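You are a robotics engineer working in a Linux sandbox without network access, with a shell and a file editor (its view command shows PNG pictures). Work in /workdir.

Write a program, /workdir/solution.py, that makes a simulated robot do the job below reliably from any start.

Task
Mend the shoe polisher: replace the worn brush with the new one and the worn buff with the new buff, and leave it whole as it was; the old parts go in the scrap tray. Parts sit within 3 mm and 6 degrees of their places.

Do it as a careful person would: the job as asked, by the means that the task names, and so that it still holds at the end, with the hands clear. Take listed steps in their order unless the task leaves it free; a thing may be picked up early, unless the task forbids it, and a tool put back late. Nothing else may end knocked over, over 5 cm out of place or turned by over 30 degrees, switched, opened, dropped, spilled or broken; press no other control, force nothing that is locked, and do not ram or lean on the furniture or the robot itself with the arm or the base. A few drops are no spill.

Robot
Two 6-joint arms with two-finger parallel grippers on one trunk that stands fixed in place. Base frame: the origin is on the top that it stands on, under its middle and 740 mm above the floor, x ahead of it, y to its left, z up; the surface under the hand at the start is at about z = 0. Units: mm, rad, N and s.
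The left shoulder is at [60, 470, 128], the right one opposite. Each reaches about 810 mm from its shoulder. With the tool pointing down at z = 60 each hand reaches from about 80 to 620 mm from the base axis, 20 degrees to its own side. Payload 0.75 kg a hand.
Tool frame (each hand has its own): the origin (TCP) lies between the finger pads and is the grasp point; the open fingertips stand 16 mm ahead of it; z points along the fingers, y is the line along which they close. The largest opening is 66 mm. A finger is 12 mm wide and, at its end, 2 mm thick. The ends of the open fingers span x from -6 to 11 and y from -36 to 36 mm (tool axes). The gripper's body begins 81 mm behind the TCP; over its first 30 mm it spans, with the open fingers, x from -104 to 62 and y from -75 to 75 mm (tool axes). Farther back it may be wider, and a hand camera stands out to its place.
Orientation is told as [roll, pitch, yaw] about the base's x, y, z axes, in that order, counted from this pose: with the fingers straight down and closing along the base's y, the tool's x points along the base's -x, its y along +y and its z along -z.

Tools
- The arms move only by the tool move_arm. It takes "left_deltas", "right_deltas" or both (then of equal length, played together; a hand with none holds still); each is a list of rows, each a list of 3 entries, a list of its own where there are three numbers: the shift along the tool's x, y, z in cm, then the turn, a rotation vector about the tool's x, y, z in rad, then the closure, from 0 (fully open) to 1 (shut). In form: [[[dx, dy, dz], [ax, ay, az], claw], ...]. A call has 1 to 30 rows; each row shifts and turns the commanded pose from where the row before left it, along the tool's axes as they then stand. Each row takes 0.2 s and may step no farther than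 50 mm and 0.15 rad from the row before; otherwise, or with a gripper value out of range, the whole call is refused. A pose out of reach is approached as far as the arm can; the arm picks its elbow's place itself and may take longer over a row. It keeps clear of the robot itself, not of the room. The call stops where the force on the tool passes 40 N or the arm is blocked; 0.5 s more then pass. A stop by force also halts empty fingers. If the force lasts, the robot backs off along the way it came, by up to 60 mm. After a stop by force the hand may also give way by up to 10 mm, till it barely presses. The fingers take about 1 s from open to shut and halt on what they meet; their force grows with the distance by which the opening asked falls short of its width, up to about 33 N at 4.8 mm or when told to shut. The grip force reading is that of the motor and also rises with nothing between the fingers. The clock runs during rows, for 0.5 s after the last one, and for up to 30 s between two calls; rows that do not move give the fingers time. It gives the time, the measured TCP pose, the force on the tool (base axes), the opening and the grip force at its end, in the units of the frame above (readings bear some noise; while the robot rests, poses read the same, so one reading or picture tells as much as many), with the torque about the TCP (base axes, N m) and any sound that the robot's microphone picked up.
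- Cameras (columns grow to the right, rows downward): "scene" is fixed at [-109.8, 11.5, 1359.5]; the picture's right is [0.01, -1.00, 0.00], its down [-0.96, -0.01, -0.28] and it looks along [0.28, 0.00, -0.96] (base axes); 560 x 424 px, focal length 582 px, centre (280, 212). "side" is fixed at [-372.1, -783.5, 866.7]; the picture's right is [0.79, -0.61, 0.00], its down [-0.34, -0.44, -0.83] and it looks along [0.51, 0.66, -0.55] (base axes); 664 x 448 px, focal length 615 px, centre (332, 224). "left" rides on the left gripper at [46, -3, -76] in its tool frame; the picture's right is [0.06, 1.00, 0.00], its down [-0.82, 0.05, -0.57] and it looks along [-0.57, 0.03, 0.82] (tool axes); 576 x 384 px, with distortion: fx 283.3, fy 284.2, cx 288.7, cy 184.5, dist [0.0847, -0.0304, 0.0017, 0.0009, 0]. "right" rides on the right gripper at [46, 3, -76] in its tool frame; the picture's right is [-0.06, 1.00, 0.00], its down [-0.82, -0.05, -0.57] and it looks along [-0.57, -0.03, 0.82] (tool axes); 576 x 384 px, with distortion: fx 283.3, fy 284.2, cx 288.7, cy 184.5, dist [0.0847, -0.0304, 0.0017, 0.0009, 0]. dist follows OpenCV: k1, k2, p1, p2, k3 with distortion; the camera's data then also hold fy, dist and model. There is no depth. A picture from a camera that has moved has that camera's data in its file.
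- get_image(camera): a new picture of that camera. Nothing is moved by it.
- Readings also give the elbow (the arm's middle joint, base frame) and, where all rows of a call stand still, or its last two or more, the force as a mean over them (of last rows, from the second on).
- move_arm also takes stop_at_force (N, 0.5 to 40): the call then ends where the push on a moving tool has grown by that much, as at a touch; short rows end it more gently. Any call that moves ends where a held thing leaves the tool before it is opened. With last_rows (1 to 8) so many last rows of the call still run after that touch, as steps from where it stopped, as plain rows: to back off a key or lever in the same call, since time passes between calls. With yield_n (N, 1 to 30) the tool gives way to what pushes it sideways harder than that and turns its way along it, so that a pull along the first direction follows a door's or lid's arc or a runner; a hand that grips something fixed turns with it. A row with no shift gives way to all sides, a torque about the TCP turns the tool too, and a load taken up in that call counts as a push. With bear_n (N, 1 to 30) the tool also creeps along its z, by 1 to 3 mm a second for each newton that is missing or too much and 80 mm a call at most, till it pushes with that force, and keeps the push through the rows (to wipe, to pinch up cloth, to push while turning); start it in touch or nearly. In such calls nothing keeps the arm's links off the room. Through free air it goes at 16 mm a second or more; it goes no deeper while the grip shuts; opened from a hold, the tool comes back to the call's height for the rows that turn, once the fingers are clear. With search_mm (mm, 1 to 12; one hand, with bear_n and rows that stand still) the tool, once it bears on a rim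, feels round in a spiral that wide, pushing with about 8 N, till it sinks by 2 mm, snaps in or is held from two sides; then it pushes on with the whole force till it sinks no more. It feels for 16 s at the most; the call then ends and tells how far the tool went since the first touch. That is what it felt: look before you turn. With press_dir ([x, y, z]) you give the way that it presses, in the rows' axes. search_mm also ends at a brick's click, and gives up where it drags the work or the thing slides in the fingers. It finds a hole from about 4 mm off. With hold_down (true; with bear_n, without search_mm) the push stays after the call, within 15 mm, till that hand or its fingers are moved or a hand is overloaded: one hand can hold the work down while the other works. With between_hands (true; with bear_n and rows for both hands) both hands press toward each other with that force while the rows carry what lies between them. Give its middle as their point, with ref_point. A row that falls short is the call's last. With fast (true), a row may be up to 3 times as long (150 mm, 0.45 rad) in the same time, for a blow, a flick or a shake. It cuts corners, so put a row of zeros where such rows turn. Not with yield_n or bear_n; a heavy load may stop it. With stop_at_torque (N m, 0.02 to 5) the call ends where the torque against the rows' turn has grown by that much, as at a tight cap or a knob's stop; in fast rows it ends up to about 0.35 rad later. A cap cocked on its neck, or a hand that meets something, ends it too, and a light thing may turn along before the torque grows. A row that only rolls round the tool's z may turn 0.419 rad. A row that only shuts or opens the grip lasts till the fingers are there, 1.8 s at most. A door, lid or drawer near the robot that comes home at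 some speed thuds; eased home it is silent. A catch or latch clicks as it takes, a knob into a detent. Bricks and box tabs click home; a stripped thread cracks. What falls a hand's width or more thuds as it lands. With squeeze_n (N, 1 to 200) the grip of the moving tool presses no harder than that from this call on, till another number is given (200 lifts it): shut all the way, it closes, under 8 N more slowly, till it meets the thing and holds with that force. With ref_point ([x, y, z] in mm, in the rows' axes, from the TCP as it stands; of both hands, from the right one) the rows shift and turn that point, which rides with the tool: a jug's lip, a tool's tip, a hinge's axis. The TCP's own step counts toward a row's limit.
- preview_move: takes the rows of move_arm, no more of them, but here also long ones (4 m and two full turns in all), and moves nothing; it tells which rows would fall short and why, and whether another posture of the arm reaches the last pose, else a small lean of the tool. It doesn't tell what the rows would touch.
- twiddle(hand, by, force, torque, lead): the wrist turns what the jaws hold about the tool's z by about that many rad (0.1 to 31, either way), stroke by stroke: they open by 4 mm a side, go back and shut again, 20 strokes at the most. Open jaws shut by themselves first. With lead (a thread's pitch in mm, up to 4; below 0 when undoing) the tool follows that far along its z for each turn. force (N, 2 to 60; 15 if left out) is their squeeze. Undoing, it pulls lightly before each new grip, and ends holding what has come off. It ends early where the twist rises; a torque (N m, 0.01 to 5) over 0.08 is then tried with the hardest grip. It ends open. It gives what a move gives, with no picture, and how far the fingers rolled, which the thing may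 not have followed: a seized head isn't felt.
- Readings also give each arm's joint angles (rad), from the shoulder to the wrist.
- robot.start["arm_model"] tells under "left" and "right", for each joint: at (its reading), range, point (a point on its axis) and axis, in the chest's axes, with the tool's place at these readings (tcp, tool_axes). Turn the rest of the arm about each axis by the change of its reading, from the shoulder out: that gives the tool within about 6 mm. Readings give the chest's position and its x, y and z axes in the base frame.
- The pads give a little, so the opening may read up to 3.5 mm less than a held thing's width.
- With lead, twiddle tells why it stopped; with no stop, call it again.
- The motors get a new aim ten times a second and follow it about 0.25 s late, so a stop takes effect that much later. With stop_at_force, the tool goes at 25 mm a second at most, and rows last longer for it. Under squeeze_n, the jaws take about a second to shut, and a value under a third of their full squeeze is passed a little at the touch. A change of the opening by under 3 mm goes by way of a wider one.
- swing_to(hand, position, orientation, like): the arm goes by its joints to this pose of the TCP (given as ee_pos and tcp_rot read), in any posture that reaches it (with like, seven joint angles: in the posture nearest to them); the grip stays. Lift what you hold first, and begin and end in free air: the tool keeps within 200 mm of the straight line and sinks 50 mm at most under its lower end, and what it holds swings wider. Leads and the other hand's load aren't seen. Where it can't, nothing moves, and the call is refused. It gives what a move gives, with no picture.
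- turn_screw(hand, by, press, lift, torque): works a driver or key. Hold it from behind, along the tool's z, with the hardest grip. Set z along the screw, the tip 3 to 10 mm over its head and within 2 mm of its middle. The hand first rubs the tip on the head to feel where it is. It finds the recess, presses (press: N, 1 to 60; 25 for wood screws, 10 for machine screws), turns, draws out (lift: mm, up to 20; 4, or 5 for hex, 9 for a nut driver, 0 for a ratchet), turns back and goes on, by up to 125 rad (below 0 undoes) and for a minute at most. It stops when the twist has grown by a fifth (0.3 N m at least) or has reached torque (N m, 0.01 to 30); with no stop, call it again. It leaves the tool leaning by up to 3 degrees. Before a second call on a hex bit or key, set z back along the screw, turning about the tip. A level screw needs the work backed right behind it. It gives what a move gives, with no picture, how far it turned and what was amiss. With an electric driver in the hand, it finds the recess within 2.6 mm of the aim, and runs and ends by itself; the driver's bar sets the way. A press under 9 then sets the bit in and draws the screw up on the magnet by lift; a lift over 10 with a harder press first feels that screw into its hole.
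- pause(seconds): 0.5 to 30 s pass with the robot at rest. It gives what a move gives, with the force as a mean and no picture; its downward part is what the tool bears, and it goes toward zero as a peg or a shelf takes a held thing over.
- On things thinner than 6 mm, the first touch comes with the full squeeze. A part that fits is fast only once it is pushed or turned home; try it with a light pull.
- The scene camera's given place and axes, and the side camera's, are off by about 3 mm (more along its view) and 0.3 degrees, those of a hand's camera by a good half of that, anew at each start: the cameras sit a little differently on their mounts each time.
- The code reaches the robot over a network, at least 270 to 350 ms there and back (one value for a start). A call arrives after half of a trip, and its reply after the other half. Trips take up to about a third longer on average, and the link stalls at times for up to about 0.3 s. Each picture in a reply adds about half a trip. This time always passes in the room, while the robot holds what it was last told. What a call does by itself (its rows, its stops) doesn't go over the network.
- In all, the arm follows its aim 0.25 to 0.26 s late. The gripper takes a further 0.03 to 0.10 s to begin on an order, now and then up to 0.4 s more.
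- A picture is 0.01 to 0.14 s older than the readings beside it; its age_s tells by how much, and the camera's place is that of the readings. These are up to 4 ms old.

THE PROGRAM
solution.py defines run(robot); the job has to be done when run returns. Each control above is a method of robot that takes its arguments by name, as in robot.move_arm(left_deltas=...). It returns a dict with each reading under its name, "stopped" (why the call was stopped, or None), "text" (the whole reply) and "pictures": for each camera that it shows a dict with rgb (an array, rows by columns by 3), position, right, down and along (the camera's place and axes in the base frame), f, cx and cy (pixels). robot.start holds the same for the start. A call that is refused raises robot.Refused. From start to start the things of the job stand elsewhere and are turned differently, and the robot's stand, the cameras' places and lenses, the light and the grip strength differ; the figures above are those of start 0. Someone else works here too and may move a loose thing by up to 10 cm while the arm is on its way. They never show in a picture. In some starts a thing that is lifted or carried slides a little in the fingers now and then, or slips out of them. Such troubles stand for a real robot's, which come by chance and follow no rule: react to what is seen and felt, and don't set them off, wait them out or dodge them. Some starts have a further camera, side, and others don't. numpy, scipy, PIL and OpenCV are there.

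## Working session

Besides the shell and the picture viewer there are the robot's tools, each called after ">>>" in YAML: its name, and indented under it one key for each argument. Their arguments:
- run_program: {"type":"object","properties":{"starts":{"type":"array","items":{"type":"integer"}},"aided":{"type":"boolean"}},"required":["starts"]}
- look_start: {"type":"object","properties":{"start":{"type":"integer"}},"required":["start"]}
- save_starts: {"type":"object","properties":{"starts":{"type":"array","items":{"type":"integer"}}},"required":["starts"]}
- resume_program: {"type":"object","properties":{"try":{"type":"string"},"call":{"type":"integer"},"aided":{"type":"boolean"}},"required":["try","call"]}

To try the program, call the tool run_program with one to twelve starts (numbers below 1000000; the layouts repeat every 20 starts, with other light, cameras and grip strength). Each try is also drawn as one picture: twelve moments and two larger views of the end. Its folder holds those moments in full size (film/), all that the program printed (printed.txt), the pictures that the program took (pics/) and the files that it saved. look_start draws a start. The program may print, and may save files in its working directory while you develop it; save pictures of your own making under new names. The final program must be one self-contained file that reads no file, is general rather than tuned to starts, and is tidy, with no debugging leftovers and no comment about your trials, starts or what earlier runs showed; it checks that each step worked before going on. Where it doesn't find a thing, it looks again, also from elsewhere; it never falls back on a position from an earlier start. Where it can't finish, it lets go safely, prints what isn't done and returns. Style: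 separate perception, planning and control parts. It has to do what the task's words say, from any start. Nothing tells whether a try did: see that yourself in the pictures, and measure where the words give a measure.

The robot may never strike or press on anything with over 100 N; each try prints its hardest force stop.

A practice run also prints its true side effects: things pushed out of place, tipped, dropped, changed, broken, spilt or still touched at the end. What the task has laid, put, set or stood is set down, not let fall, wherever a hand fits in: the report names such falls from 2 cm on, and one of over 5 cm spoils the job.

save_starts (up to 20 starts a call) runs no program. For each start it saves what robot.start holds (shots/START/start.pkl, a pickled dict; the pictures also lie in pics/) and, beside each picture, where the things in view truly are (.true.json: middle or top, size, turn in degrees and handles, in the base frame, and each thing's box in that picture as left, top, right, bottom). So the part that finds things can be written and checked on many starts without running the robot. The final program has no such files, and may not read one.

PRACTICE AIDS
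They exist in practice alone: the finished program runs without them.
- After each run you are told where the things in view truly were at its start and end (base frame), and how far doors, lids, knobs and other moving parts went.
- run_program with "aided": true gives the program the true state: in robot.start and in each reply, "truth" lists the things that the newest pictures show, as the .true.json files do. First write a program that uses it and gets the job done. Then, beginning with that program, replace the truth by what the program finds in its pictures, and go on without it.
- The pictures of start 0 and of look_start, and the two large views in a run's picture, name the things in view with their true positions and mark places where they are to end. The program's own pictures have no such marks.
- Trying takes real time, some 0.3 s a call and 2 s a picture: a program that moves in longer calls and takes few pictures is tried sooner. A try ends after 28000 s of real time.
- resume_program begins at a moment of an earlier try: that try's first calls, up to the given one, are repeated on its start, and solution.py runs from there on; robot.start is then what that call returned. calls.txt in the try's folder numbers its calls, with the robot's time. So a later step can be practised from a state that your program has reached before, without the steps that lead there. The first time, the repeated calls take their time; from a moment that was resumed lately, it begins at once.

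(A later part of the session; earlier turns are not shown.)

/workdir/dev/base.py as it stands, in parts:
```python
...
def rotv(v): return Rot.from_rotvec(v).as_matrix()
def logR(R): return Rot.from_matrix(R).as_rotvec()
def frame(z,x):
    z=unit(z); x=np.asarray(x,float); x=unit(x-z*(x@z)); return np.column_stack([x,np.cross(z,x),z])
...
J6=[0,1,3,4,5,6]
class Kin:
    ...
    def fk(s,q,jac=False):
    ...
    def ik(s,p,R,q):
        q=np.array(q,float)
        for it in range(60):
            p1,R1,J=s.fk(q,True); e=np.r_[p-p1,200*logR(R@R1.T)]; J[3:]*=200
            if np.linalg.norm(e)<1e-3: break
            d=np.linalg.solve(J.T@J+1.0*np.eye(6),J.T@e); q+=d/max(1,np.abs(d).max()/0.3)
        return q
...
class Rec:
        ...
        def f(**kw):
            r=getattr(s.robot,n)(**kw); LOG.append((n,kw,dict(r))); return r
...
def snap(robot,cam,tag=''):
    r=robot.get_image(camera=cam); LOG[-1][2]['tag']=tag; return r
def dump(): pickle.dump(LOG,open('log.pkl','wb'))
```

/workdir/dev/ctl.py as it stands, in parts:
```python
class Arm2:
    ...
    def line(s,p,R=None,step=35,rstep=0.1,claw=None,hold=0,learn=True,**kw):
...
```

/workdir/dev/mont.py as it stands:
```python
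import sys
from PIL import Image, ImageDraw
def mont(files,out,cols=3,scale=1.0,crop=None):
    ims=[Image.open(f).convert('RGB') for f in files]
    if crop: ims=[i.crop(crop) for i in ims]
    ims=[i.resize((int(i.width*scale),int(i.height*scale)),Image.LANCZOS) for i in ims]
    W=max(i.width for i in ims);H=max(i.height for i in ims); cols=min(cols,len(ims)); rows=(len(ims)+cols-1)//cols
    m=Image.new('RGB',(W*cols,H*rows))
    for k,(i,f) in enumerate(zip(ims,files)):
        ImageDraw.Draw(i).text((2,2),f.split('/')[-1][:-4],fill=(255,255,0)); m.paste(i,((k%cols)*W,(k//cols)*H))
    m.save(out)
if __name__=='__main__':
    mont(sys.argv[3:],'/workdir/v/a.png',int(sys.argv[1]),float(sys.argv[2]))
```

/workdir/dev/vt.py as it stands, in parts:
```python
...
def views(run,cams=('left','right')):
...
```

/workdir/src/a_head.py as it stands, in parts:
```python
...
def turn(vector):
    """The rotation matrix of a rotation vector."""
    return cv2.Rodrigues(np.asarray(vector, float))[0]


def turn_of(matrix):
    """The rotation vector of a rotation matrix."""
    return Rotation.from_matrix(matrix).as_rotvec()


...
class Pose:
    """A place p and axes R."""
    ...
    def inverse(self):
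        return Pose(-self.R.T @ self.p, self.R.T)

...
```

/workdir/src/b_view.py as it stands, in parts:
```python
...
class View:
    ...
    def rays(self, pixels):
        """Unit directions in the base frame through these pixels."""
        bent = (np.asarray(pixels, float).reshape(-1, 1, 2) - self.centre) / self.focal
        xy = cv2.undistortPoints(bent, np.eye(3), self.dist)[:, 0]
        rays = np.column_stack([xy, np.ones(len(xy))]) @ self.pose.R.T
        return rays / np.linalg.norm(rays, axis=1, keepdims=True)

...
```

```bash
cd /workdir
cat > /tmp/t2.py <<'E'
import pickle,numpy as np,sys
sys.path.insert(0,'/workdir/dev')
from base import *
s=pickle.load(open('/workdir/shots/0/start.pkl','rb'))
def path_ik(k,q,p,R):
    p0,R0_=k.fk(q); rv=logR(R@R0_.T)
    for t in np.linspace(0,1,12)[1:]: q=k.ik(p0+(p-p0)*t,rotv(rv*t)@R0_,q)
    return q,np.linalg.norm(k.fk(q)[0]-p)
for n,sg in(('left',1),('right',-1)):
    k=Kin(s['arm_model'][n])
    for cx,cy in((185,25),(235,25),(285,25),(235,-75),(285,-125)):
        for th in(30,45,60,90):
            t=np.radians(th); a=np.array([0,sg,0.]); up=np.array([0,0,1.])
            R=frame(-a*np.cos(t)-up*np.sin(t),a*np.sin(t)-up*np.cos(t)); p=np.array([cx,cy+sg*185,95.])
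            q,e=path_ik(k,k.at,p,R); w=p-200*R[:,2]
            print(n,cx,cy,th,q.round(2),round(e,1),'wrist r',np.hypot(w[0]-60,w[1]-470*sg).round(),'z',w[2].round())
E
python3 /tmp/t2.py
```

```text
left 185 25 30 [ 0.61 -0.3   2.78  1.69  0.8  -2.36] 0.0 wrist r 152.0 z 195.0
left 185 25 45 [ 0.76 -0.39  2.65  1.14  0.6  -1.71] 0.0 wrist r 172.0 z 236.0
left 185 25 60 [ 0.91 -0.36  2.5   0.54  0.65 -1.04] 0.0 wrist r 203.0 z 268.0
left 185 25 90 [ 1.12 -0.12  2.17 -0.    1.09 -0.45] 0.0 wrist r 288.0 z 295.0
left 235 25 30 [ 0.46 -0.15  2.64  1.57  0.89 -2.37] 0.0 wrist r 195.0 z 195.0
left 235 25 45 [ 0.6  -0.24  2.53  1.13  0.7  -1.83] 0.0 wrist r 211.0 z 236.0
left 235 25 60 [ 0.74 -0.24  2.39  0.6   0.71 -1.24] 0.0 wrist r 237.0 z 268.0
left 235 25 90 [ 0.98 -0.05  2.09 -0.    1.1  -0.59] 0.0 wrist r 313.0 z 295.0
left 285 25 30 [ 0.37 -0.02  2.49  1.49  0.94 -2.34] 0.0 wrist r 241.0 z 195.0
left 285 25 45 [ 0.49 -0.11  2.39  1.1   0.78 -1.88] 0.0 wrist r 254.0 z 236.0
left 285 25 60 [ 0.62 -0.11  2.26  0.62  0.77 -1.36] 0.0 wrist r 276.0 z 268.0
left 285 25 90 [ 0.86  0.05  1.97 -0.    1.12 -0.71] 0.0 wrist r 344.0 z 295.0
left 235 -75 30 [ 0.82  0.02  2.43  1.85  0.66 -2.36] 0.0 wrist r 256.0 z 195.0
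left 235 -75 45 [ 0.9  -0.03  2.3   1.17  0.5  -1.64] 0.0 wrist r 280.0 z 236.0
left 235 -75 60 [ 0.98  0.    2.13  0.5   0.62 -0.94] 0.0 wrist r 313.0 z 268.0
left 235 -75 90 [ 1.12  0.22  1.74 -0.    1.18 -0.45] 0.0 wrist r 400.0 z 295.0
left 285 -125 30 [ 0.81  0.2   2.17  1.74  0.65 -2.23] 0.0 wrist r 327.0 z 195.0
left 285 -125 45 [ 0.87  0.17  2.04  1.07  0.54 -1.53] 0.0 wrist r 350.0 z 236.0
left 285 -125 60 [ 0.94  0.2   1.86  0.47  0.7  -0.94] 0.0 wrist r 383.0 z 268.0
left 285 -125 90 [ 1.07  0.43  1.42 -0.    1.3  -0.5 ] 0.0 wrist r 468.0 z 295.0
right 185 25 30 [ 0.83 -0.18  2.67  1.91  0.67 -2.42] 0.0 wrist r 185.0 z 195.0
right 185 25 45 [ 0.93 -0.25  2.54  1.21  0.47 -1.65] 0.0 wrist r 210.0 z 236.0
right 185 25 60 [ 1.03 -0.21  2.37  0.48  0.58 -0.89] 0.0 wrist r 244.0 z 268.0
right 185 25 90 [ 1.19  0.02  2.01 -0.    1.12 -0.38] 0.0 wrist r 334.0 z 295.0
right 235 25 30 [ 0.66 -0.07  2.55  1.74  0.76 -2.37] 0.0 wrist r 222.0 z 195.0
right 235 25 45 [ 0.77 -0.14  2.43  1.18  0.58 -1.74] 0.0 wrist r 243.0 z 236.0
right 235 25 60 [ 0.88 -0.12  2.27  0.56  0.65 -1.09] 0.0 wrist r 273.0 z 268.0
right 235 25 90 [ 1.06  0.08  1.93 -0.    1.13 -0.51] 0.0 wrist r 356.0 z 295.0
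right 285 25 30 [ 0.55  0.04  2.41  1.61  0.83 -2.31] 0.0 wrist r 263.0 z 195.0
right 285 25 45 [ 0.64 -0.03  2.3   1.13  0.68 -1.78] 0.0 wrist r 281.0 z 236.0
right 285 25 60 [ 0.75 -0.02  2.15  0.59  0.72 -1.21] 0.0 wrist r 308.0 z 268.0
right 285 25 90 [ 0.94  0.16  1.82 -0.    1.16 -0.63] 0.0 wrist r 383.0 z 295.0
right 235 -75 30 [ 0.21 -0.2   2.7   1.38  1.04 -2.39] 0.0 wrist r 179.0 z 195.0
right 235 -75 45 [ 0.38 -0.33  2.61  1.06  0.85 -1.93] 0.0 wrist r 188.0 z 236.0
right 235 -75 60 [ 0.56 -0.34  2.49  0.63  0.8  -1.41] 0.0 wrist r 207.0 z 268.0
right 235 -75 90 [ 0.88 -0.17  2.22 -0.    1.09 -0.69] 0.0 wrist r 273.0 z 295.0
right 285 -125 30 [-0.06 -0.06  2.54  1.19  1.2  -2.42] 0.0 wrist r 225.0 z 195.0
right 285 -125 45 [ 0.08 -0.2   2.49  0.96  1.03 -2.08] 0.0 wrist r 226.0 z 236.0
right 285 -125 60 [ 0.26 -0.25  2.41  0.64  0.95 -1.68] 0.0 wrist r 233.0 z 268.0
right 285 -125 90 [ 0.62 -0.16  2.21 -0.    1.09 -0.95] 0.0 wrist r 276.0 z 295.0
```

```bash
cd /workdir; python3 dev/mont.py 2 1.2 shots/10/pics/000_scene.png $(ls shots/10/pics/000_side.png shots/10/pics/000_left.png 2>/dev/null | head -1)
```

```text
(no output)
```

View /workdir/v/a.png

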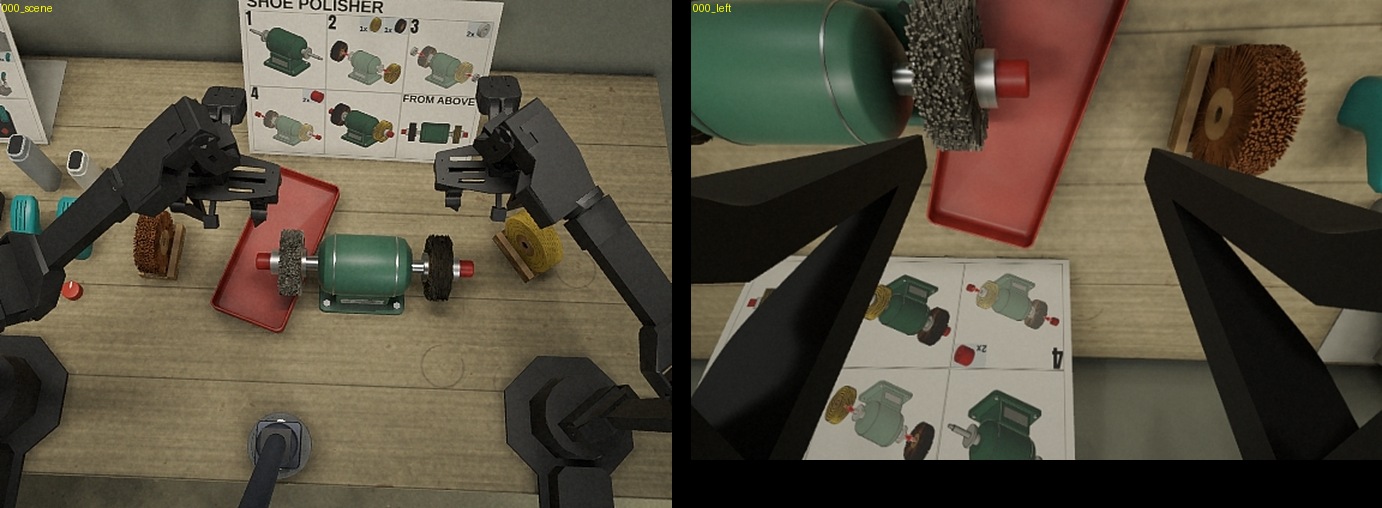

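```bash
cd /workdir; cat > dev/e10.py <<'E'
def tilt(az,lean,cam_low=True):
    h=np.array([np.cos(np.radians(az)),np.sin(np.radians(az)),0]); l=np.radians(lean)
    z=h*np.sin(l)+np.array([0,0,-np.cos(l)]); x=-h*np.cos(l)-np.array([0,0,np.sin(l)])
    return frame(z,x if cam_low else -x)
def visit(A,robot,p,R,tag):
    p=np.array(p,float)
    if np.linalg.norm(p-A.p)>90 or np.linalg.norm(logR(R@A.R.T))>0.5:
        A.line([A.p[0],A.p[1],max(A.p[2],230)]); 
        rv=logR(R@A.R.T)
        if np.linalg.norm(rv)>1.2: A.line([300,A.p[1]*0.3+0.7*(230 if A.name=='left' else -230),230],tilt(-45 if A.name=='left' else 45,0))
        A.line([p[0],p[1],max(p[2],230)],R)
    A.line(p,R); 
    print(tag,A.name,(A.p-p).round(1),A.q.round(2),A.r['stopped'] or '')
    if np.linalg.norm(A.p-p)>15: A.cp,A.cR=A.p.copy(),A.R.copy(); A.b[:]=0
    snap(robot,A.name,tag)
def run(robot):
    robot=Rec(robot); cx,cy=235,25
    try:
        arms={n:Arm2(robot,n) for n in('left','right')}
        arms['right'].line([300,-380,300]); 
        for n,g in(('left',1),('right',-1)):
            A=arms[n]; V=lambda p,R,t:visit(A,robot,[cx+p[0],cy+g*p[1],p[2]],R,t)
            for p in((0,120,300),(0,120,200),(0,190,200),(40,190,200),(0,190,200),(0,140,180),(80,100,220),(170,100,200),(170,200,200)): V(p,tilt(0,0),'down')
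            for l in(15,30): V((30,140,190),tilt(0,l),'fwd')
            for l in(20,40,55): V((170,140,150),tilt(-90*g,l)@rotv([0,0,-g*np.pi/2]),'tray')
            for l,s,z in((0,190,200),(15,200,170),(30,215,160),(30,200,135),(30,185,125),(30,200,135),(45,215,150),(45,200,130),(55,215,155),(55,205,135)): V((0,s,z),tilt(-90*g,l),'cap')
            for az in(-60,-120): V((0,200,150),tilt(az*g,35),'capside')
            V((-60,170,200),tilt(-30*g,10),'obl'); V((-60,220,200),tilt(-45*g,20),'obl')
            V((-110,150,160),tilt(-70*g,0),'table'); V((-110,150,80),tilt(-70*g,0),'table'); V((-110,150,70),tilt(-70*g,30),'table')
            V((-110,150,150),tilt(-70*g,-20),'table')
            A.line([A.p[0],A.p[1],250]); A.line([300,380*g,300],tilt(0,0))
        snap(robot,'scene'); snap(robot,'side')
    finally: dump()
E
cat dev/base.py dev/quick.py dev/ctl.py dev/e10.py > solution.py
```

```text
(no output)
```

>>> run_program:
  starts: [0]
  aided: true

```text
start 0: the program ran to its end; ended at 239 s after 191 calls; force stops 0; side effects: none; picture: runs/012_start0/film.png
truly, at the start (base frame, mm): new brush middle [403.0, 326.0, 63.0], turned 5.0 degrees; shaft spacer middle [235.0, 170.0, 95.0], turned 90.0 degrees; new buff middle [274.0, -289.0, 63.0], turned 31.0 degrees; shaft spacer middle [235.0, -120.0, 95.0], turned -90.0 degrees; end cap middle [235.0, 190.0, 95.0], turned 90.0 degrees; end cap middle [235.0, -140.0, 95.0], turned 90.0 degrees; worn brush middle [235.0, 144.0, 95.0], turned 90.0 degrees; worn buff middle [235.0, -94.0, 95.0], turned -90.0 degrees; scrap tray top [405.0, 25.0, 4.0], turned -90.0 degrees; scrap tray middle [405.0, 25.0, 15.0], turned -90.0 degrees; wheel cradle middle [403.0, 326.0, 13.0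], turned -85.0 degrees; wheel cradle middle [274.0, -289.0, 13.0], turned -59.0 degrees; leaflet middle [584.0, 25.0, 133.0], turned -90.0 degrees; shoe nozzle middle [301.0, 535.0, 43.0], turned -90.0 degrees; short air tube middle [410.0, 535.0, 45.0], turned -90.0 degrees
truly, at the end (base frame, mm): new brush middle [403.0, 326.0, 63.0], turned 5.0 degrees; shaft spacer middle [235.0, 170.0, 95.0], turned 90.0 degrees; new buff middle [274.0, -289.0, 63.0], turned 31.0 degrees; shaft spacer middle [235.0, -120.0, 95.0], turned -90.0 degrees; end cap middle [235.0, 190.0, 95.0], turned 90.0 degrees; end cap middle [235.0, -140.0, 95.0], turned 90.0 degrees; worn brush middle [235.0, 144.0, 95.0], turned -180.0 degrees; worn buff middle [235.0, -94.0, 95.0], turned -90.0 degrees; scrap tray top [405.0, 25.0, 4.0], turned -90.0 degrees; shoe nozzle middle [301.0, 535.0, 43.0], turned -90.0 degrees; wheel cradle middle [274.0, -289.0, 13.0], turned -59.0 degrees; wheel cradle middle [403.0, 326.0, 13.0], turned -85.0 degrees; short air tube middle [410.0, 535.0, 45.0], turned -90.0 degrees; shoe nozzle middle [301.0, 615.0, 43.0], turned -90.0 degrees; long air tube middle [410.0, 615.0, 70.0], turned -90.0 degrees; timer knob middle [195.0, 535.0, 9.0], turned -90.0 degrees
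6 -0.2   2.18  0.65  1.21 -1.78] 
obl left [ 1.  -0.2  1.7] [ 1.25 -0.29  1.97 -0.12  1.32  0.75] 
obl left [ 3.2 -1.7  3.1] [ 1.2  -0.55  2.2  -0.15  1.17  0.45] 
table left [-2.4  2.1  0.2] [ 1.36 -0.17  1.99  0.01  1.32  0.13] 
table left [ 2.7 -0.6  1.1] [ 1.35 -0.05  2.15 -0.01  1.05  0.13] 
table left [-1.8  0.3  1. ] [ 1.43 -0.3   2.55 -0.27  0.39  0.42] 
table left [1.4 1.1 0. ] [1.33 0.07 1.79 0.03 1.63 0.1 ] 
down right [3.1 1.8 0.6] [1.13 0.24 1.01 0.   1.88 1.13] 
down right [-0.3  0.3  0.5] [ 1.14  0.19  1.42 -0.    1.53  1.13] 
down right [ 1.2 -0.9  0.5] [ 1.05 -0.03  1.69 -0.    1.47  1.04] 
down right [-2.3  0.9 -1.4] [0.96 0.05 1.61 0.01 1.48 0.96] 
down right [-0.5  0.4 -0.5] [ 1.05 -0.02  1.69  0.    1.47  1.05] 
down right [-0.7 -2.3  1.5] [ 1.11  0.12  1.58 -0.    1.44  1.11] 
down right [-0.2  2.7  1.3] [1.   0.41 1.02 0.01 1.71 1.  ] 
down right [ 0.3  0.7 -4.4] [0.85 0.68 0.65 0.   1.81 0.85] 
down right [-1.2 -0.6 -1.4] [ 0.71  0.33  1.22 -0.    1.59  0.71] 
fwd right [ 0.  -0.1  4.7] [ 1.16  0.1   1.58 -0.25  1.36  1.2 ] 
fwd right [-1.6 -0.3 -2. ] [ 1.28  0.05  1.73 -0.52  1.24  1.42] 
tray right [-0.3  2.3  3.5] [0.7  0.33 1.41 0.29 1.19 0.61] 
tray right [-0.3 -0.4 -4.4] [0.58 0.25 1.67 0.73 0.94 0.22] 
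tray right [-1.9  1.8 -0.1] [ 0.51  0.24  1.82  1.15  0.9  -0.18] 
cap right [0.5 0.9 2.8] [ 1.05 -0.02  1.68 -0.    1.49 -0.53] 
cap right [ 0.7 -0.1 -0.3] [ 0.95 -0.16  1.97  0.16  1.13 -0.67] 
cap right [-0.1 -0.5 -1. ] [ 0.8  -0.3   2.21  0.46  0.89 -1.01] 
cap right [0.  0.2 1. ] [ 0.84 -0.23  2.24  0.49  0.79 -1.02] 
cap right [ 0.2 -1.  -0.3] [ 0.87 -0.18  2.22  0.49  0.75 -1.01] 
cap right [ 1.   0.4 -0.8] [ 0.84 -0.23  2.24  0.49  0.79 -1.03] 
cap right [-0.2 -0.7  0.6] [ 0.67 -0.34  2.39  0.92  0.77 -1.49] 
cap right [-0.4 -0.7 -0.7] [ 0.72 -0.26  2.4   0.99  0.69 -1.55] 
cap right [-2.1 -0.3  1.8] [ 0.59 -0.35  2.48  1.23  0.81 -1.81] 
cap right [ 1.9  0.5 -0.8] [ 0.62 -0.26  2.49  1.33  0.75 -1.92] 
capside right [0.  0.9 1.9] [ 1.03 -0.36  2.32  0.03  0.56 -0.04] 
capside right [3.  2.1 1.2] [ 0.7  -0.1   2.07  0.67  1.14 -1.68] 
obl right [-1.4  1.6  1.3] [ 1.31 -0.12  1.81 -0.12  1.33  0.81] 
obl right [-0.1 -2.6  2.1] [ 1.29 -0.41  2.1  -0.19  1.14  0.57] 
table right [-0.1  1.   1.1] [ 1.39  0.    1.79 -0.    1.35  0.16] 
table right [ 1.5  0.6 -1.9] [1.38 0.09 1.98 0.   1.07 0.16] 
table right [ 3.   1.2 -1.7] [ 1.45 -0.12  2.38 -0.33  0.39  0.51] 
table right [ 0.3 -0.5 -0.2] [1.36 0.23 1.58 0.05 1.68 0.13]
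```

```bash
cd /workdir; cat > dev/sfm.py <<'E'
exec(open('/workdir/dev/vt.py').read())
import scipy.sparse as sp
from scipy.optimize import least_squares
run=sys.argv[1]
V=views(run,('left','right','scene','side'))
sift=cv2.SIFT_create(contrastThreshold=0.008,edgeThreshold=12)
F=[]
for v in V:
    g=v.rgb.mean(2); m=((g>45)&(v.covered==0)).astype(np.uint8); m=cv2.erode(m,np.ones((5,5)))
    k,d=sift.detectAndCompute(np.clip(g,0,255).astype(np.uint8),m)
    d=np.sqrt(d/d.sum(1,keepdims=True)); F.append((np.array([p.pt for p in k])-0.25,d.astype(np.float32)))
print([len(f[0]) for f in F])
bf=cv2.BFMatcher(); M={}
for i in range(len(V)):
    for j in range(i):
        ms=bf.knnMatch(F[i][1],F[j][1],k=2); g=np.array([(a.queryIdx,a.trainIdx) for a,b in ms if a.distance<0.75*b.distance])
        if len(g)<15: continue
        a=V[i].rays(F[i][0][g[:,0]])@V[i].pose.R; b=V[j].rays(F[j][0][g[:,1]])@V[j].pose.R
        E,inl=cv2.findEssentialMat(a[:,:2]/a[:,2:],b[:,:2]/b[:,2:],np.eye(3),cv2.RANSAC,0.999,1.0/283)
        if inl is not None and inl.sum()>=14: M[i,j]=g[inl[:,0]>0]
print(len(M),[sum(len(m) for k,m in M.items() if i in k) for i in range(len(V))])
pickle.dump((F,M),open(f'/tmp/sfm_{run}.pkl','wb'))
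E
time python3 dev/sfm.py 012_start0; python3 dev/mont.py 4 0.72 $(ls runs/012_start0/pics/*_left.png | sed -n '3p;7p;14p;15p;17p;19p;22p;24p;28p;29p;31p;32p')
```

```text
[1241, 853, 1164, 1135, 1075, 869, 787, 501, 686, 878, 728, 408, 701, 606, 1156, 806, 780, 550, 477, 601, 580, 534, 608, 552, 689, 680, 1084, 1061, 1057, 596, 681, 737, 1000, 784, 1104, 1074, 1113, 864, 846, 470, 753, 813, 865, 378, 397, 554, 1198, 778, 704, 589, 537, 613, 447, 440, 383, 369, 811, 762, 849, 1035, 1116, 590, 482, 873, 3291, 2536]
642 [2708, 2505, 2936, 2128, 2897, 2624, 1733, 895, 615, 2187, 1742, 805, 916, 875, 944, 741, 1151, 1077, 890, 1112, 1093, 841, 735, 524, 853, 510, 1858, 1792, 707, 376, 127, 385, 1704, 1636, 1899, 1293, 1901, 1587, 822, 568, 387, 1489, 1343, 324, 356, 581, 608, 675, 1085, 1117, 965, 1115, 487, 498, 636, 281, 687, 436, 1492, 1317, 491, 336, 88, 274, 1505, 537]
real	0m30.491s
user	0m39.645s
sys	0m1.450s
```

View /workdir/v/a.png

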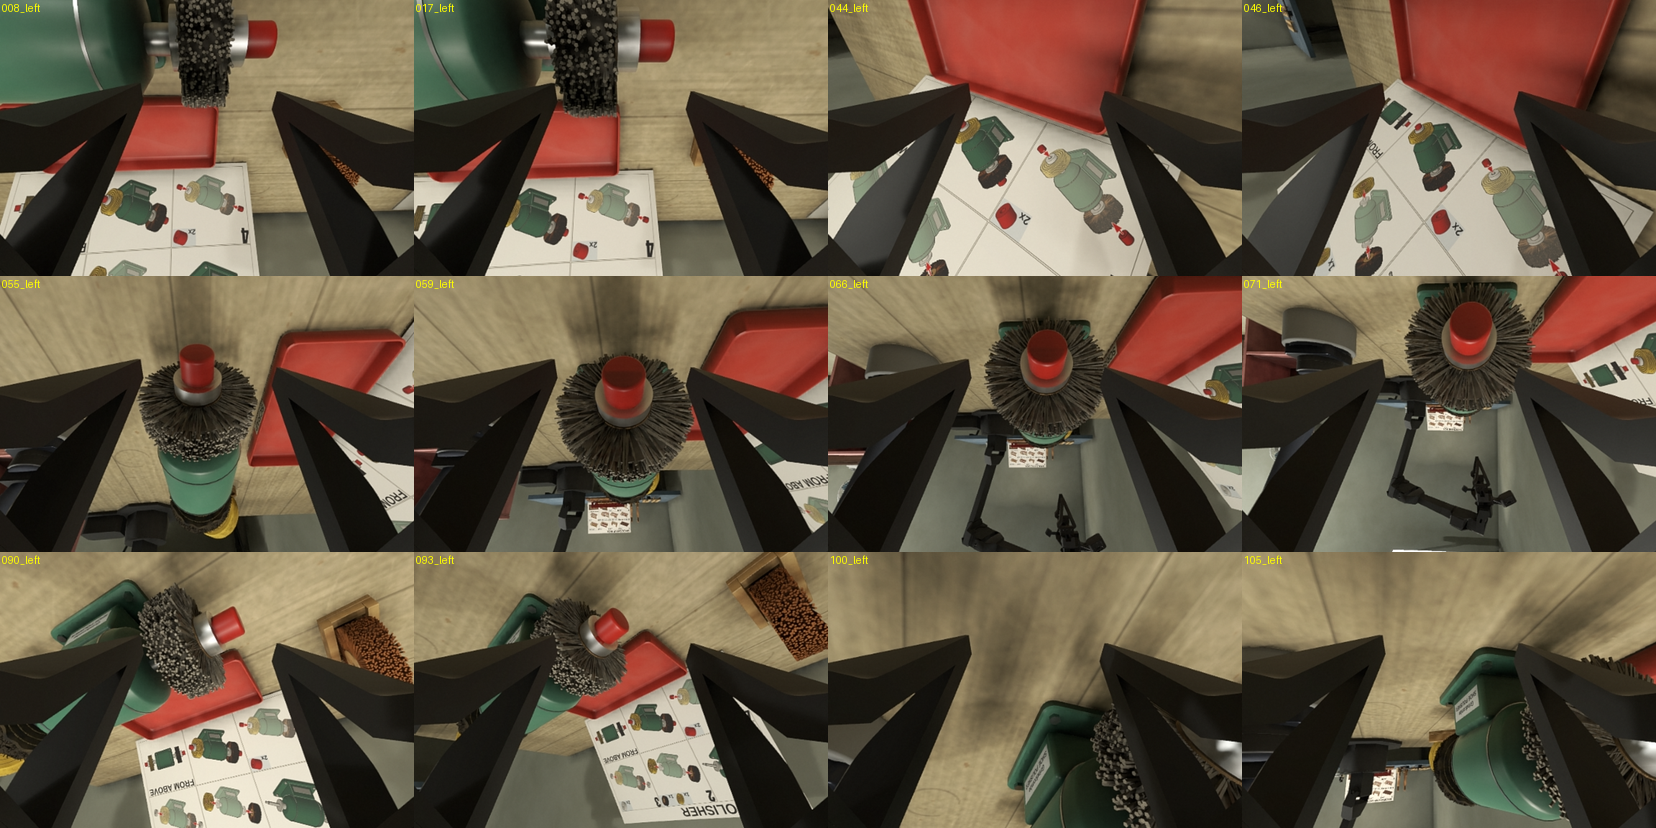

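```bash
cd /workdir; cat > dev/ba.py <<'E'
exec(open('/workdir/dev/vt.py').read())
import scipy.sparse as sp, scipy.sparse.linalg as sla
run=sys.argv[1]
V=views(run,('left','right','scene','side')); F,M=pickle.load(open(f'/tmp/sfm_{run}.pkl','rb'))
par={}
def find(a):
    while par.setdefault(a,a)!=a: par[a]=par[par[a]]; a=par[a]
    return a
for (i,j),g in M.items():
    for a,b in g: par[find((i,a))]=find((j,b))
tr={}
for k in list(par): tr.setdefault(find(k),[]).append(k)
tr=[t for t in tr.values() if len({i for i,_ in t})==len(t)]
B=[ (lambda r:r[:,:2]/r[:,2:])(v.rays(f[0])@v.pose.R) for v,f in zip(V,F)]
ci=np.array([i for t in tr for i,_ in t]); pi=np.array([k for k,t in enumerate(tr) for _ in t]); ob=np.array([B[i][a] for t in tr for i,a in t])
foc=np.array([v.focal[0] for v in V])
P=np.array([v.pose.p for v in V]); R=np.array([v.pose.R for v in V]); P0,R0_=P.copy(),R.copy()
def tri():
    d=np.einsum('nij,nj->ni',R[ci],np.c_[ob,np.ones(len(ob))]); d/=np.linalg.norm(d,axis=1,keepdims=True)
    A=np.eye(3)-d[:,:,None]*d[:,None]; H=np.zeros((len(tr),3,3)); g=np.zeros((len(tr),3))
    np.add.at(H,pi,A); np.add.at(g,pi,np.einsum('nij,nj->ni',A,P[ci]))
    g0=np.zeros((len(tr),3)); g0[pi]=P[ci]+300*d
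    return np.linalg.solve(H+3e-3*np.eye(3),(g+3e-3*g0)[...,None])[...,0]
X=tri(); n=len(V); act=np.ones(len(ci),bool)
def skew(v): 
    S=np.zeros((len(v),3,3)); S[:,0,1]=-v[:,2];S[:,0,2]=v[:,1];S[:,1,2]=-v[:,0]; return S-S.transpose(0,2,1)
fixed=np.array([v.cam in('scene','side') for v in V])
for it,sc in enumerate([20]*4+[10]*4+[5]*4+[2]*5+[1]*6+[0.6]*14):
    if it in(8,14,20): 
        Xn=tri(); bad=np.zeros(len(tr),bool); bad[pi[e>10*sc]]=True; X[bad]=Xn[bad]
    D=X[pi]-P[ci]; Y=np.einsum('nji,nj->ni',R[ci],D); z=np.maximum(Y[:,2],20)
    r=(ob-Y[:,:2]/z[:,None])*foc[ci,None]; e=np.linalg.norm(r,axis=1); w=(Y[:,2]>30)/(1+(e/sc)**2)**(2 if it>16 else 1)/max(sc/1.5,0.4)**2
    Jp=np.zeros((len(z),2,3)); Jp[:,0,0]=Jp[:,1,1]=1/z; Jp[:,:,2]=-Y[:,:2]/z[:,None]**2; Jp*=foc[ci,None,None]
    JX=Jp@R[ci].transpose(0,2,1); JC=np.concatenate([-JX,JX@skew(D)],2)
    U=np.zeros((n,6,6)); np.add.at(U,ci,w[:,None,None]*JC.transpose(0,2,1)@JC); gc=np.zeros((n,6)); np.add.at(gc,ci,w[:,None]*np.einsum('nki,nk->ni',JC,r))
    Vv=np.zeros((len(tr),3,3)); np.add.at(Vv,pi,w[:,None,None]*JX.transpose(0,2,1)@JX); gx=np.zeros((len(tr),3)); np.add.at(gx,pi,w[:,None]*np.einsum('nki,nk->ni',JX,r))
    dist=np.zeros(len(tr)); dist[pi]=np.linalg.norm(D,axis=1); Vv+=np.eye(3)*(1/(0.3*dist+10)**2)[:,None,None]; Vi=np.linalg.inv(Vv)
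    W=w[:,None,None]*JC.transpose(0,2,1)@JX
    rows=(ci[:,None,None]*6+np.arange(6)[None,:,None]+0*W).astype(int).ravel(); cols=(pi[:,None,None]*3+np.arange(3)[None,None]+0*W).astype(int).ravel()
    Ws=sp.csr_matrix((W.ravel(),(rows,cols)),shape=(6*n,3*len(tr))); WV=sp.csr_matrix(((W@Vi[pi]).ravel(),(rows,cols)),shape=Ws.shape)
    pr=np.where(fixed[:,None],[1/3**2]*3+[1/0.005**2]*3,[1/30**2]*3+[1/0.3**2]*3); dr=np.c_[P-P0,Rotation.from_matrix(R@R0_.transpose(0,2,1)).as_rotvec()]
    S=sp.block_diag(U).toarray()-(WV@Ws.T).toarray()+np.diag(pr.ravel()); dc=np.linalg.solve(S,gc.ravel()-WV@gx.ravel()-(pr*dr).ravel())
    X+=np.einsum('nij,nj->ni',Vi,gx-(Ws.T@dc).reshape(-1,3)); dc=dc.reshape(-1,6); P+=dc[:,:3]; R=Rotation.from_rotvec(dc[:,3:]).as_matrix()@R
print('median',np.median(e),'inl',(e<1).mean())
cnt=np.bincount(pi,e<1); good=cnt>=4; T=X[good&(np.abs(X[:,2])<12)&(X[:,0]>0)&(X[:,0]<520)&(np.abs(X[:,1])<500)]
for _ in range(6):
    A=np.c_[T[:,:2],np.ones(len(T))]; c=np.linalg.lstsq(A,T[:,2],rcond=None)[0]; res=T[:,2]-A@c; T=T[np.abs(res)<2*res.std()]
print('table plane',c*[1e3,1e3,1],res.std(),len(T))
C=np.linalg.inv(S)
for i,v in enumerate(V):
    if v.tool is None: print(v.cam,P[i]-P0[i],np.degrees(turn_of(R[i]@R0_[i].T))); continue
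    tool=Pose(P[i],R[i])*(v.pose.inverse()*v.tool)
    print(i,v.cam[0],v.tag,int(((ci==i)&(e<1)).sum()),'dp',(tool.p-v.tool.p).round(1),'dR',np.degrees(turn_of(tool.R@v.tool.R.T)).round(1),'tool',np.degrees(turn_of(v.tool.R.T@tool.R)).round(1))
pickle.dump((P,R,X,good),open(f'/tmp/ba_{run}.pkl','wb'))
E
time python3 dev/ba.py 012_start0
```

```text
median 0.17004393557415215 inl 0.8890058367620324
table plane [ 3.04 -0.2   0.52] 0.4352806041786945 854
0 l down 660 dp [ 1.  -4.1  1.8] dR [ 2.8 -4.3 -0.5] tool [-2.8 -4.2  0.5]
1 l down 478 dp [ 1.9 -3.2  1.6] dR [ 2.8 -4.5 -2. ] tool [-2.9 -4.5  2. ]
2 l down 713 dp [ 2.9 -2.1  2.6] dR [ 3.3 -4.2 -2.1] tool [-3.2 -4.2  2.2]
3 l down 506 dp [ 2.3 -1.5  3.3] dR [ 3.7 -3.8 -2.1] tool [-3.7 -3.8  2.1]
4 l down 688 dp [ 3.1 -2.   2.8] dR [ 3.3 -4.2 -2.2] tool [-3.3 -4.1  2.2]
5 l down 511 dp [ 2.4 -3.   2.2] dR [ 3.  -4.3 -2.4] tool [-3.  -4.3  2.4]
6 l down 313 dp [ 0.  -2.9  1.6] dR [ 3.4 -4.1 -1.4] tool [-3.5 -4.1  1.4]
7 l down 121 dp [-1.8 -2.4  1.5] dR [ 3.9 -3.6 -1.1] tool [-3.9 -3.7  1.1]
8 l down 156 dp [-0.8 -0.9  3. ] dR [ 4.4 -3.  -1.8] tool [-4.4 -3.   1.8]
9 l fwd 423 dp [ 1.5 -5.6  5.7] dR [ 2.8 -4.4 -2.3] tool [-2.1 -4.4  2.9]
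10 l fwd 260 dp [-0.1 -9.3  9.2] dR [ 2.2 -4.6 -2.6] tool [-0.7 -4.7  3.3]
11 l tray 81 dp [-4.  -0.9 -2.7] dR [ 4.3 -3.1 -2.8] tool [-4.3 -2.   3.7]
12 l tray 197 dp [-9.6 -1.9 -6. ] dR [ 4.4 -2.3 -3.6] tool [-4.4  0.4  4.2]
13 l tray 169 dp [-14.5  -4.2  -8.7] dR [ 4.2 -2.1 -4.1] tool [-4.2  2.1  4. ]
14 l cap 377 dp [ 3.2 -0.7  2.6] dR [ 3.3 -4.3 -2.1] tool [-4.3  3.3  2.1]
15 l cap 295 dp [ 1.3  1.4 -0.3] dR [ 3.7 -3.8 -2.7] tool [-3.   3.7  3.6]
16 l cap 349 dp [-2.7  2.9 -3.8] dR [ 4.1 -3.2 -3.2] tool [-1.2  4.1  4.4]
17 l cap 309 dp [-3.6  2.1 -3.8] dR [ 3.8 -3.2 -3.7] tool [-0.9  3.8  4.8]
18 l cap 239 dp [-3.8  1.7 -3.7] dR [ 3.6 -3.4 -3.8] tool [-1.   3.6  5. ]
19 l cap 362 dp [-3.7  2.1 -3.5] dR [ 3.8 -3.2 -3.6] tool [-1.   3.8  4.8]
20 l cap 301 dp [-8.7  2.1 -7.2] dR [ 4.2 -2.5 -3.9] tool [1.  4.1 4.5]
21 l cap 265 dp [-9.5  1.3 -6.8] dR [ 3.7 -2.6 -4.3] tool [1.2 3.7 4.9]
22 l cap 234 dp [-12.    1.2  -9.2] dR [ 4.1 -2.  -4.1] tool [2.2 4.1 4. ]
23 l cap 221 dp [-13.3   0.3  -8.3] dR [ 3.7 -2.2 -4.5] tool [2.4 3.7 4.4]
24 l capside 194 dp [-2.7 -2.6  0.7] dR [ 3.4 -3.9 -3.3] tool [-2.3  1.   5.6]
25 l capside 166 dp [-3.8  4.7 -7.1] dR [ 4.1 -2.7 -3.7] tool [1.8 4.9 3.2]
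26 l obl 381 dp [ 2.7 -4.5  3.7] dR [ 2.2 -4.9 -2.1] tool [-3.9 -3.1  2.9]
27 l obl 392 dp [ 2.9 -3.5  4.8] dR [ 2.4 -4.9 -1.9] tool [-4.2 -1.8  3.6]
28 l table 341 dp [ 3.7 -3.8  1.3] dR [ 1.7 -5.  -2.8] tool [-5.2 -0.1  2.8]
29 l table 214 dp [ 2.6 -3.5  1.1] dR [ 1.6 -4.4 -4. ] tool [-4.7  0.   3.9]
30 l table 89 dp [-5.5 -5.8  1.4] dR [ 1.3 -4.3 -4.4] tool [-1.6 -0.3  6.1]
31 l table 174 dp [ 3.9 -3.9  1. ] dR [ 1.8 -4.8 -2.9] tool [-5.8 -0.   1. ]
32 r down 363 dp [-1.6 -2.3  0.4] dR [-0.5  2.2  0.3] tool [ 0.5  2.2 -0.3]
33 r down 336 dp [-1.  -2.5  0.8] dR [-0.4  2.3 -0.4] tool [0.4 2.3 0.4]
34 r down 573 dp [-2.  -1.9  0.8] dR [-0.1  2.3 -0.5] tool [0.1 2.3 0.5]
35 r down 360 dp [-1.8 -1.2  1.3] dR [-0.   2.3 -0.5] tool [0.  2.3 0.5]
36 r down 579 dp [-1.7 -1.8  1. ] dR [-0.2  2.3 -0.5] tool [0.2 2.3 0.5]
37 r down 386 dp [-1.4 -2.2  0.6] dR [-0.4  2.3 -0.5] tool [0.4 2.3 0.6]
38 r down 164 dp [-1.3 -2.3  0.7] dR [-0.1  2.2 -0. ] tool [0.1 2.2 0. ]
39 r down 127 dp [-1.  -1.8  1. ] dR [0.2 2.2 0.1] tool [-0.2  2.2 -0.1]
40 r down 132 dp [-1.6 -0.3  1.2] dR [ 0.6  2.2 -0.3] tool [-0.6  2.2  0.3]
41 r fwd 307 dp [-0.5 -3.5 -1.4] dR [-0.5  2.1 -0.9] tool [0.8 2.1 0.8]
42 r fwd 276 dp [ 0.8 -4.7 -2.6] dR [-0.8  1.9 -1.5] tool [1.5 1.9 0.9]
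43 r tray 73 dp [-0.9 -0.   2.1] dR [ 0.7  1.8 -0.3] tool [-0.7  1.6  0.9]
44 r tray 79 dp [1.  1.2 4.8] dR [ 1.1  1.6 -0.2] tool [-1.1  1.1  1.2]
45 r tray 107 dp [4.1 1.2 7. ] dR [ 1.7  1.4 -0.2] tool [-1.7  0.6  1.2]
46 r cap 259 dp [-1.3 -1.6  1. ] dR [-0.4  2.2 -0.5] tool [-2.2  0.4  0.5]
47 r cap 244 dp [-0.8 -0.4  1.2] dR [-0.1  2.1 -0.6] tool [-1.9  0.1  1.1]
48 r cap 310 dp [0.  1.  2.3] dR [ 0.4  2.1 -0.4] tool [-1.6 -0.4  1.4]
49 r cap 330 dp [0.5 0.9 2.4] dR [ 0.3  2.  -0.6] tool [-1.4 -0.3  1.5]
50 r cap 280 dp [0.7 0.7 2. ] dR [ 0.2  2.  -0.7] tool [-1.4 -0.2  1.6]
51 r cap 331 dp [0.3 0.8 2.2] dR [ 0.3  2.  -0.6] tool [-1.4 -0.3  1.5]
52 r cap 162 dp [1.7 2.3 4.8] dR [ 1.1  1.7 -0.3] tool [-0.9 -1.1  1.4]
53 r cap 161 dp [2.5 2.1 4.3] dR [ 1.1  1.7 -0.5] tool [-0.9 -1.1  1.6]
54 r cap 120 dp [3.5 2.9 6.6] dR [ 1.6  1.3 -0.4] tool [-0.4 -1.6  1.3]
55 r cap 103 dp [4.3 2.9 6.4] dR [ 1.6  1.2 -0.6] tool [-0.2 -1.6  1.4]
56 r capside 162 dp [ 1.1 -1.7 -1.5] dR [-0.5  2.  -1.1] tool [-0.5  1.4  1.7]
57 r capside 159 dp [0.8 1.4 5.3] dR [ 1.   1.7 -0.5] tool [-0.5 -1.7  1. ]
58 r obl 257 dp [-1.1 -2.8 -0.5] dR [-1.   2.  -0.8] tool [0.  2.3 0.8]
59 r obl 335 dp [-1.1 -2.7 -1.5] dR [-1.   2.  -0.9] tool [-0.3  2.1  1.1]
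60 r table 257 dp [-0.9 -2.9  0.1] dR [-1.2  1.8 -0.8] tool [-1.3  1.7  0.8]
61 r table 156 dp [-0.1 -3.6  0.1] dR [-1.2  1.5 -1.4] tool [-1.   1.6  1.4]
62 r table 66 dp [ 5.6 -4.2 -2.3] dR [-1.4  1.1 -2. ] tool [0.5 1.7 2. ]
63 r table 165 dp [-0.9 -2.6  2.2] dR [-1.1  1.9 -0.8] tool [-1.6  1.7  0.3]
scene [ 0.57  1.95 -0.24] [ 0.18 -0.04 -0.04]
side [-0.22 -0.72 -0.21] [0.06 0.01 0.08]
real	0m2.798s
user	0m2.644s
sys	0m0.413s
```

```bash
cd /workdir; cat > dev/em.py <<'E'
exec(open('/workdir/dev/vt.py').read())
from base import Kin,J6
from scipy.optimize import least_squares
run=sys.argv[1]
V=views(run,('left','right','scene','side')); P,R,X,good=pickle.load(open(f'/tmp/ba_{run}.pkl','rb'))
st=pickle.load(open(f'/workdir/runs/{run}/log.pkl','rb'))[0][2]
for n in('left','right'):
    k=Kin(st['arm_model'][n]); D=[]
    for i,v in enumerate(V):
        if v.cam!=n: continue
        t=Pose(P[i],R[i])*(v.pose.inverse()*v.tool); qr=np.array(v.reading[n+'_joint angles'])[J6]; q=k.ik(v.tool.p,v.tool.R,qr)
        p,Rt,J=k.fk(q,True)
        # gravity torques: masses at elbow-mid, wrist, hand
        R_=np.eye(3);t_=np.zeros(3);PP=[];AA=[]
        for j in range(6):
            PP.append(R_@k.pt[j]+t_);AA.append(R_@k.ax[j]);Ri=turn(k.ax[j]*(q[j]-k.at[j]));t_=t_+R_@(k.pt[j]-Ri@k.pt[j]);R_=R_@Ri
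        ms=[((PP[1]+PP[2])/2,0.8,1),((PP[2]+PP[4])/2,0.7,2),(p-Rt[:,2]*120,0.8,5)]
        tq=np.array([sum(m*np.cross(c-PP[j],[0,0,-9.8e-3])@AA[j] for c,m,l in ms if l>=j) for j in range(6)])
        D.append((q,t,v.tool,tq,qr))
    print(n,'q-qr',np.abs([d[0]-d[4] for d in D]).max(0)*1e3)
    def res(x,use):
        x=x*use; o=[]
        for q,t,rd,tq,_ in D:
            p,Rt=k.fk(q+x[:6]*1e-3+x[18:24]*1e-3*tq+x[24:30]*1e-3*np.tanh(tq/0.1))
            p=p+Rt@x[9:12]; Rt=Rt@turn(x[12:15]*1e-3); B=turn(x[15:18]*1e-3); p=k.pt[0]+B@(p-k.pt[0])+x[6:9]; Rt=B@Rt
            o.append(np.r_[t.p-p,np.degrees(turn_of(t.R@Rt.T))*3])
        return np.array(o)
    for name,idx in(('off',range(6)),('off+shift',range(9)),('off+tool',[*range(6),9,10,11]),('off+shift+toolrot',[*range(9),12,13,14]),('off+shift+tool6',range(15)),('+flex',[*range(9),*range(18,24)]),('all',range(24)),('all+back',range(30))):
        use=np.zeros(30); use[list(idx)]=1
        r=least_squares(lambda x:np.r_[res(x,use).ravel(),x*0.01],np.zeros(30),loss='soft_l1'); e=res(r.x,use)
        print(' ',name,'rms',np.sqrt((e**2).mean(0))/[1,1,1,3,3,3],'|',r.x[list(idx)].round(1))
E
time python3 dev/em.py 012_start0
```

```text
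left q-qr [2.09 1.73 2.   3.26 2.39 4.03]
  off rms [1.02 1.64 0.77 0.55 0.55 0.29] | [ 44.2   6.  -10.9 -89.1   5.5  16. ]
  off+shift rms [1.03 0.98 1.06 0.25 0.22 0.14] | [ 24.6  12.5  -8.3 -89.9  -0.6  -4.2  -6.6  -3.6   3.1]
  off+tool rms [0.9  1.28 0.73 0.39 0.6  0.29] | [ 42.1  11.3 -13.8 -89.1   6.6  13.8   0.7  -1.3  -1.4]
  off+shift+toolrot rms [0.78 0.91 0.96 0.21 0.2  0.14] | [ 28.8  11.2  -9.8 -87.7   0.2   3.2  -5.3  -2.4   2.1  -6.6   2.1   4.3]
  off+shift+tool6 rms [0.39 0.5  0.77 0.17 0.16 0.09] | [ 22.8  10.5 -11.8 -87.5   4.8  -3.2  -5.3  -4.6   0.6   1.7  -0.6  -1.4  -5.3   1.5   3.2]
  +flex rms [0.78 0.87 0.85 0.3  0.25 0.12] | [ 25.4  17.5  -9.1 -88.8   0.8  -3.2  -6.6  -3.    2.8  -0.   -0.8  -0.8  10.   18.6  -0.8]
  all rms [0.22 0.17 0.23 0.04 0.06 0.03] | [ 11.7   9.6  -6.7 -82.6   5.4  -2.7  -3.9  -3.7   0.4   1.1  -0.6  -1.8  -1.1   0.6   2.7   6.7  -7.5 -11.7  -0.   -0.1  -1.1   0.1  -1.6  -0.6]
  all+back rms [0.22 0.17 0.22 0.04 0.06 0.03] | [ 11.7   4.8  -3.1 -82.6   5.4  -2.7  -3.9  -3.7   0.4   1.1  -0.6  -1.8  -1.1   0.6   2.7   6.6  -7.5 -11.7  -0.   -0.1  -1.2  -1.6  -3.7  -0.6  -0.    4.8  -3.2   0.6   0.5  -5.9]
right q-qr [1.88 1.99 1.86 2.91 2.87 3.36]
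  off rms [0.49 0.96 0.64 0.14 0.13 0.08] | [-15.5   7.6 -11.7  31.7  27.9  -8. ]
  off+shift rms [0.42 0.32 0.51 0.13 0.14 0.07] | [-9.9  2.7 -3.7 32.4 24.5 -3.8  2.9  0.4  0.8]
  off+tool rms [0.37 0.95 0.65 0.15 0.13 0.1 ] | [-15.5   8.  -13.   31.5  28.5  -7.8   0.4  -0.1   0.2]
  off+shift+toolrot rms [0.34 0.29 0.45 0.11 0.12 0.06] | [-7.9  1.5 -5.  32.9 24.9 -0.7  3.5 -0.2 -0.1  2.9  2.2 -1.1]
  off+shift+tool6 rms [0.29 0.3  0.44 0.1  0.11 0.05] | [-9.4  2.8 -4.5 32.5 23.6 -1.6  3.1 -0.2  1.6  0.4  0.   1.1  2.2  1.9 -1.6]
  +flex rms [0.41 0.34 0.47 0.12 0.15 0.07] | [-9.9  5.5 -2.8 32.2 24.5 -4.   2.7  0.1  0.9  0.  -0.3 -0.7 -3.3  1.7  0.2]
  all rms [0.26 0.23 0.15 0.04 0.08 0.04] | [-4.6  7.1 -3.  34.5 23.2 -1.5  3.8 -0.2  1.6  0.1 -0.   1.   0.3  2.3 -1.6  1.6 -6.2 -4.6  0.  -0.1 -0.1  0.4  2.2  0. ]
  all+back rms [0.26 0.23 0.15 0.04 0.08 0.04] | [-4.6  3.6 -1.5 34.5 23.2 -1.5  3.8 -0.2  1.6  0.1 -0.   1.   0.3  2.3 -1.5  1.6 -6.2 -4.6  0.  -0.1 -0.1 -0.5  3.5  0.1 -0.   3.6 -1.5  0.3 -0.3  0.4]
real	0m27.221s
user	0m27.005s
sys	0m0.388s
```

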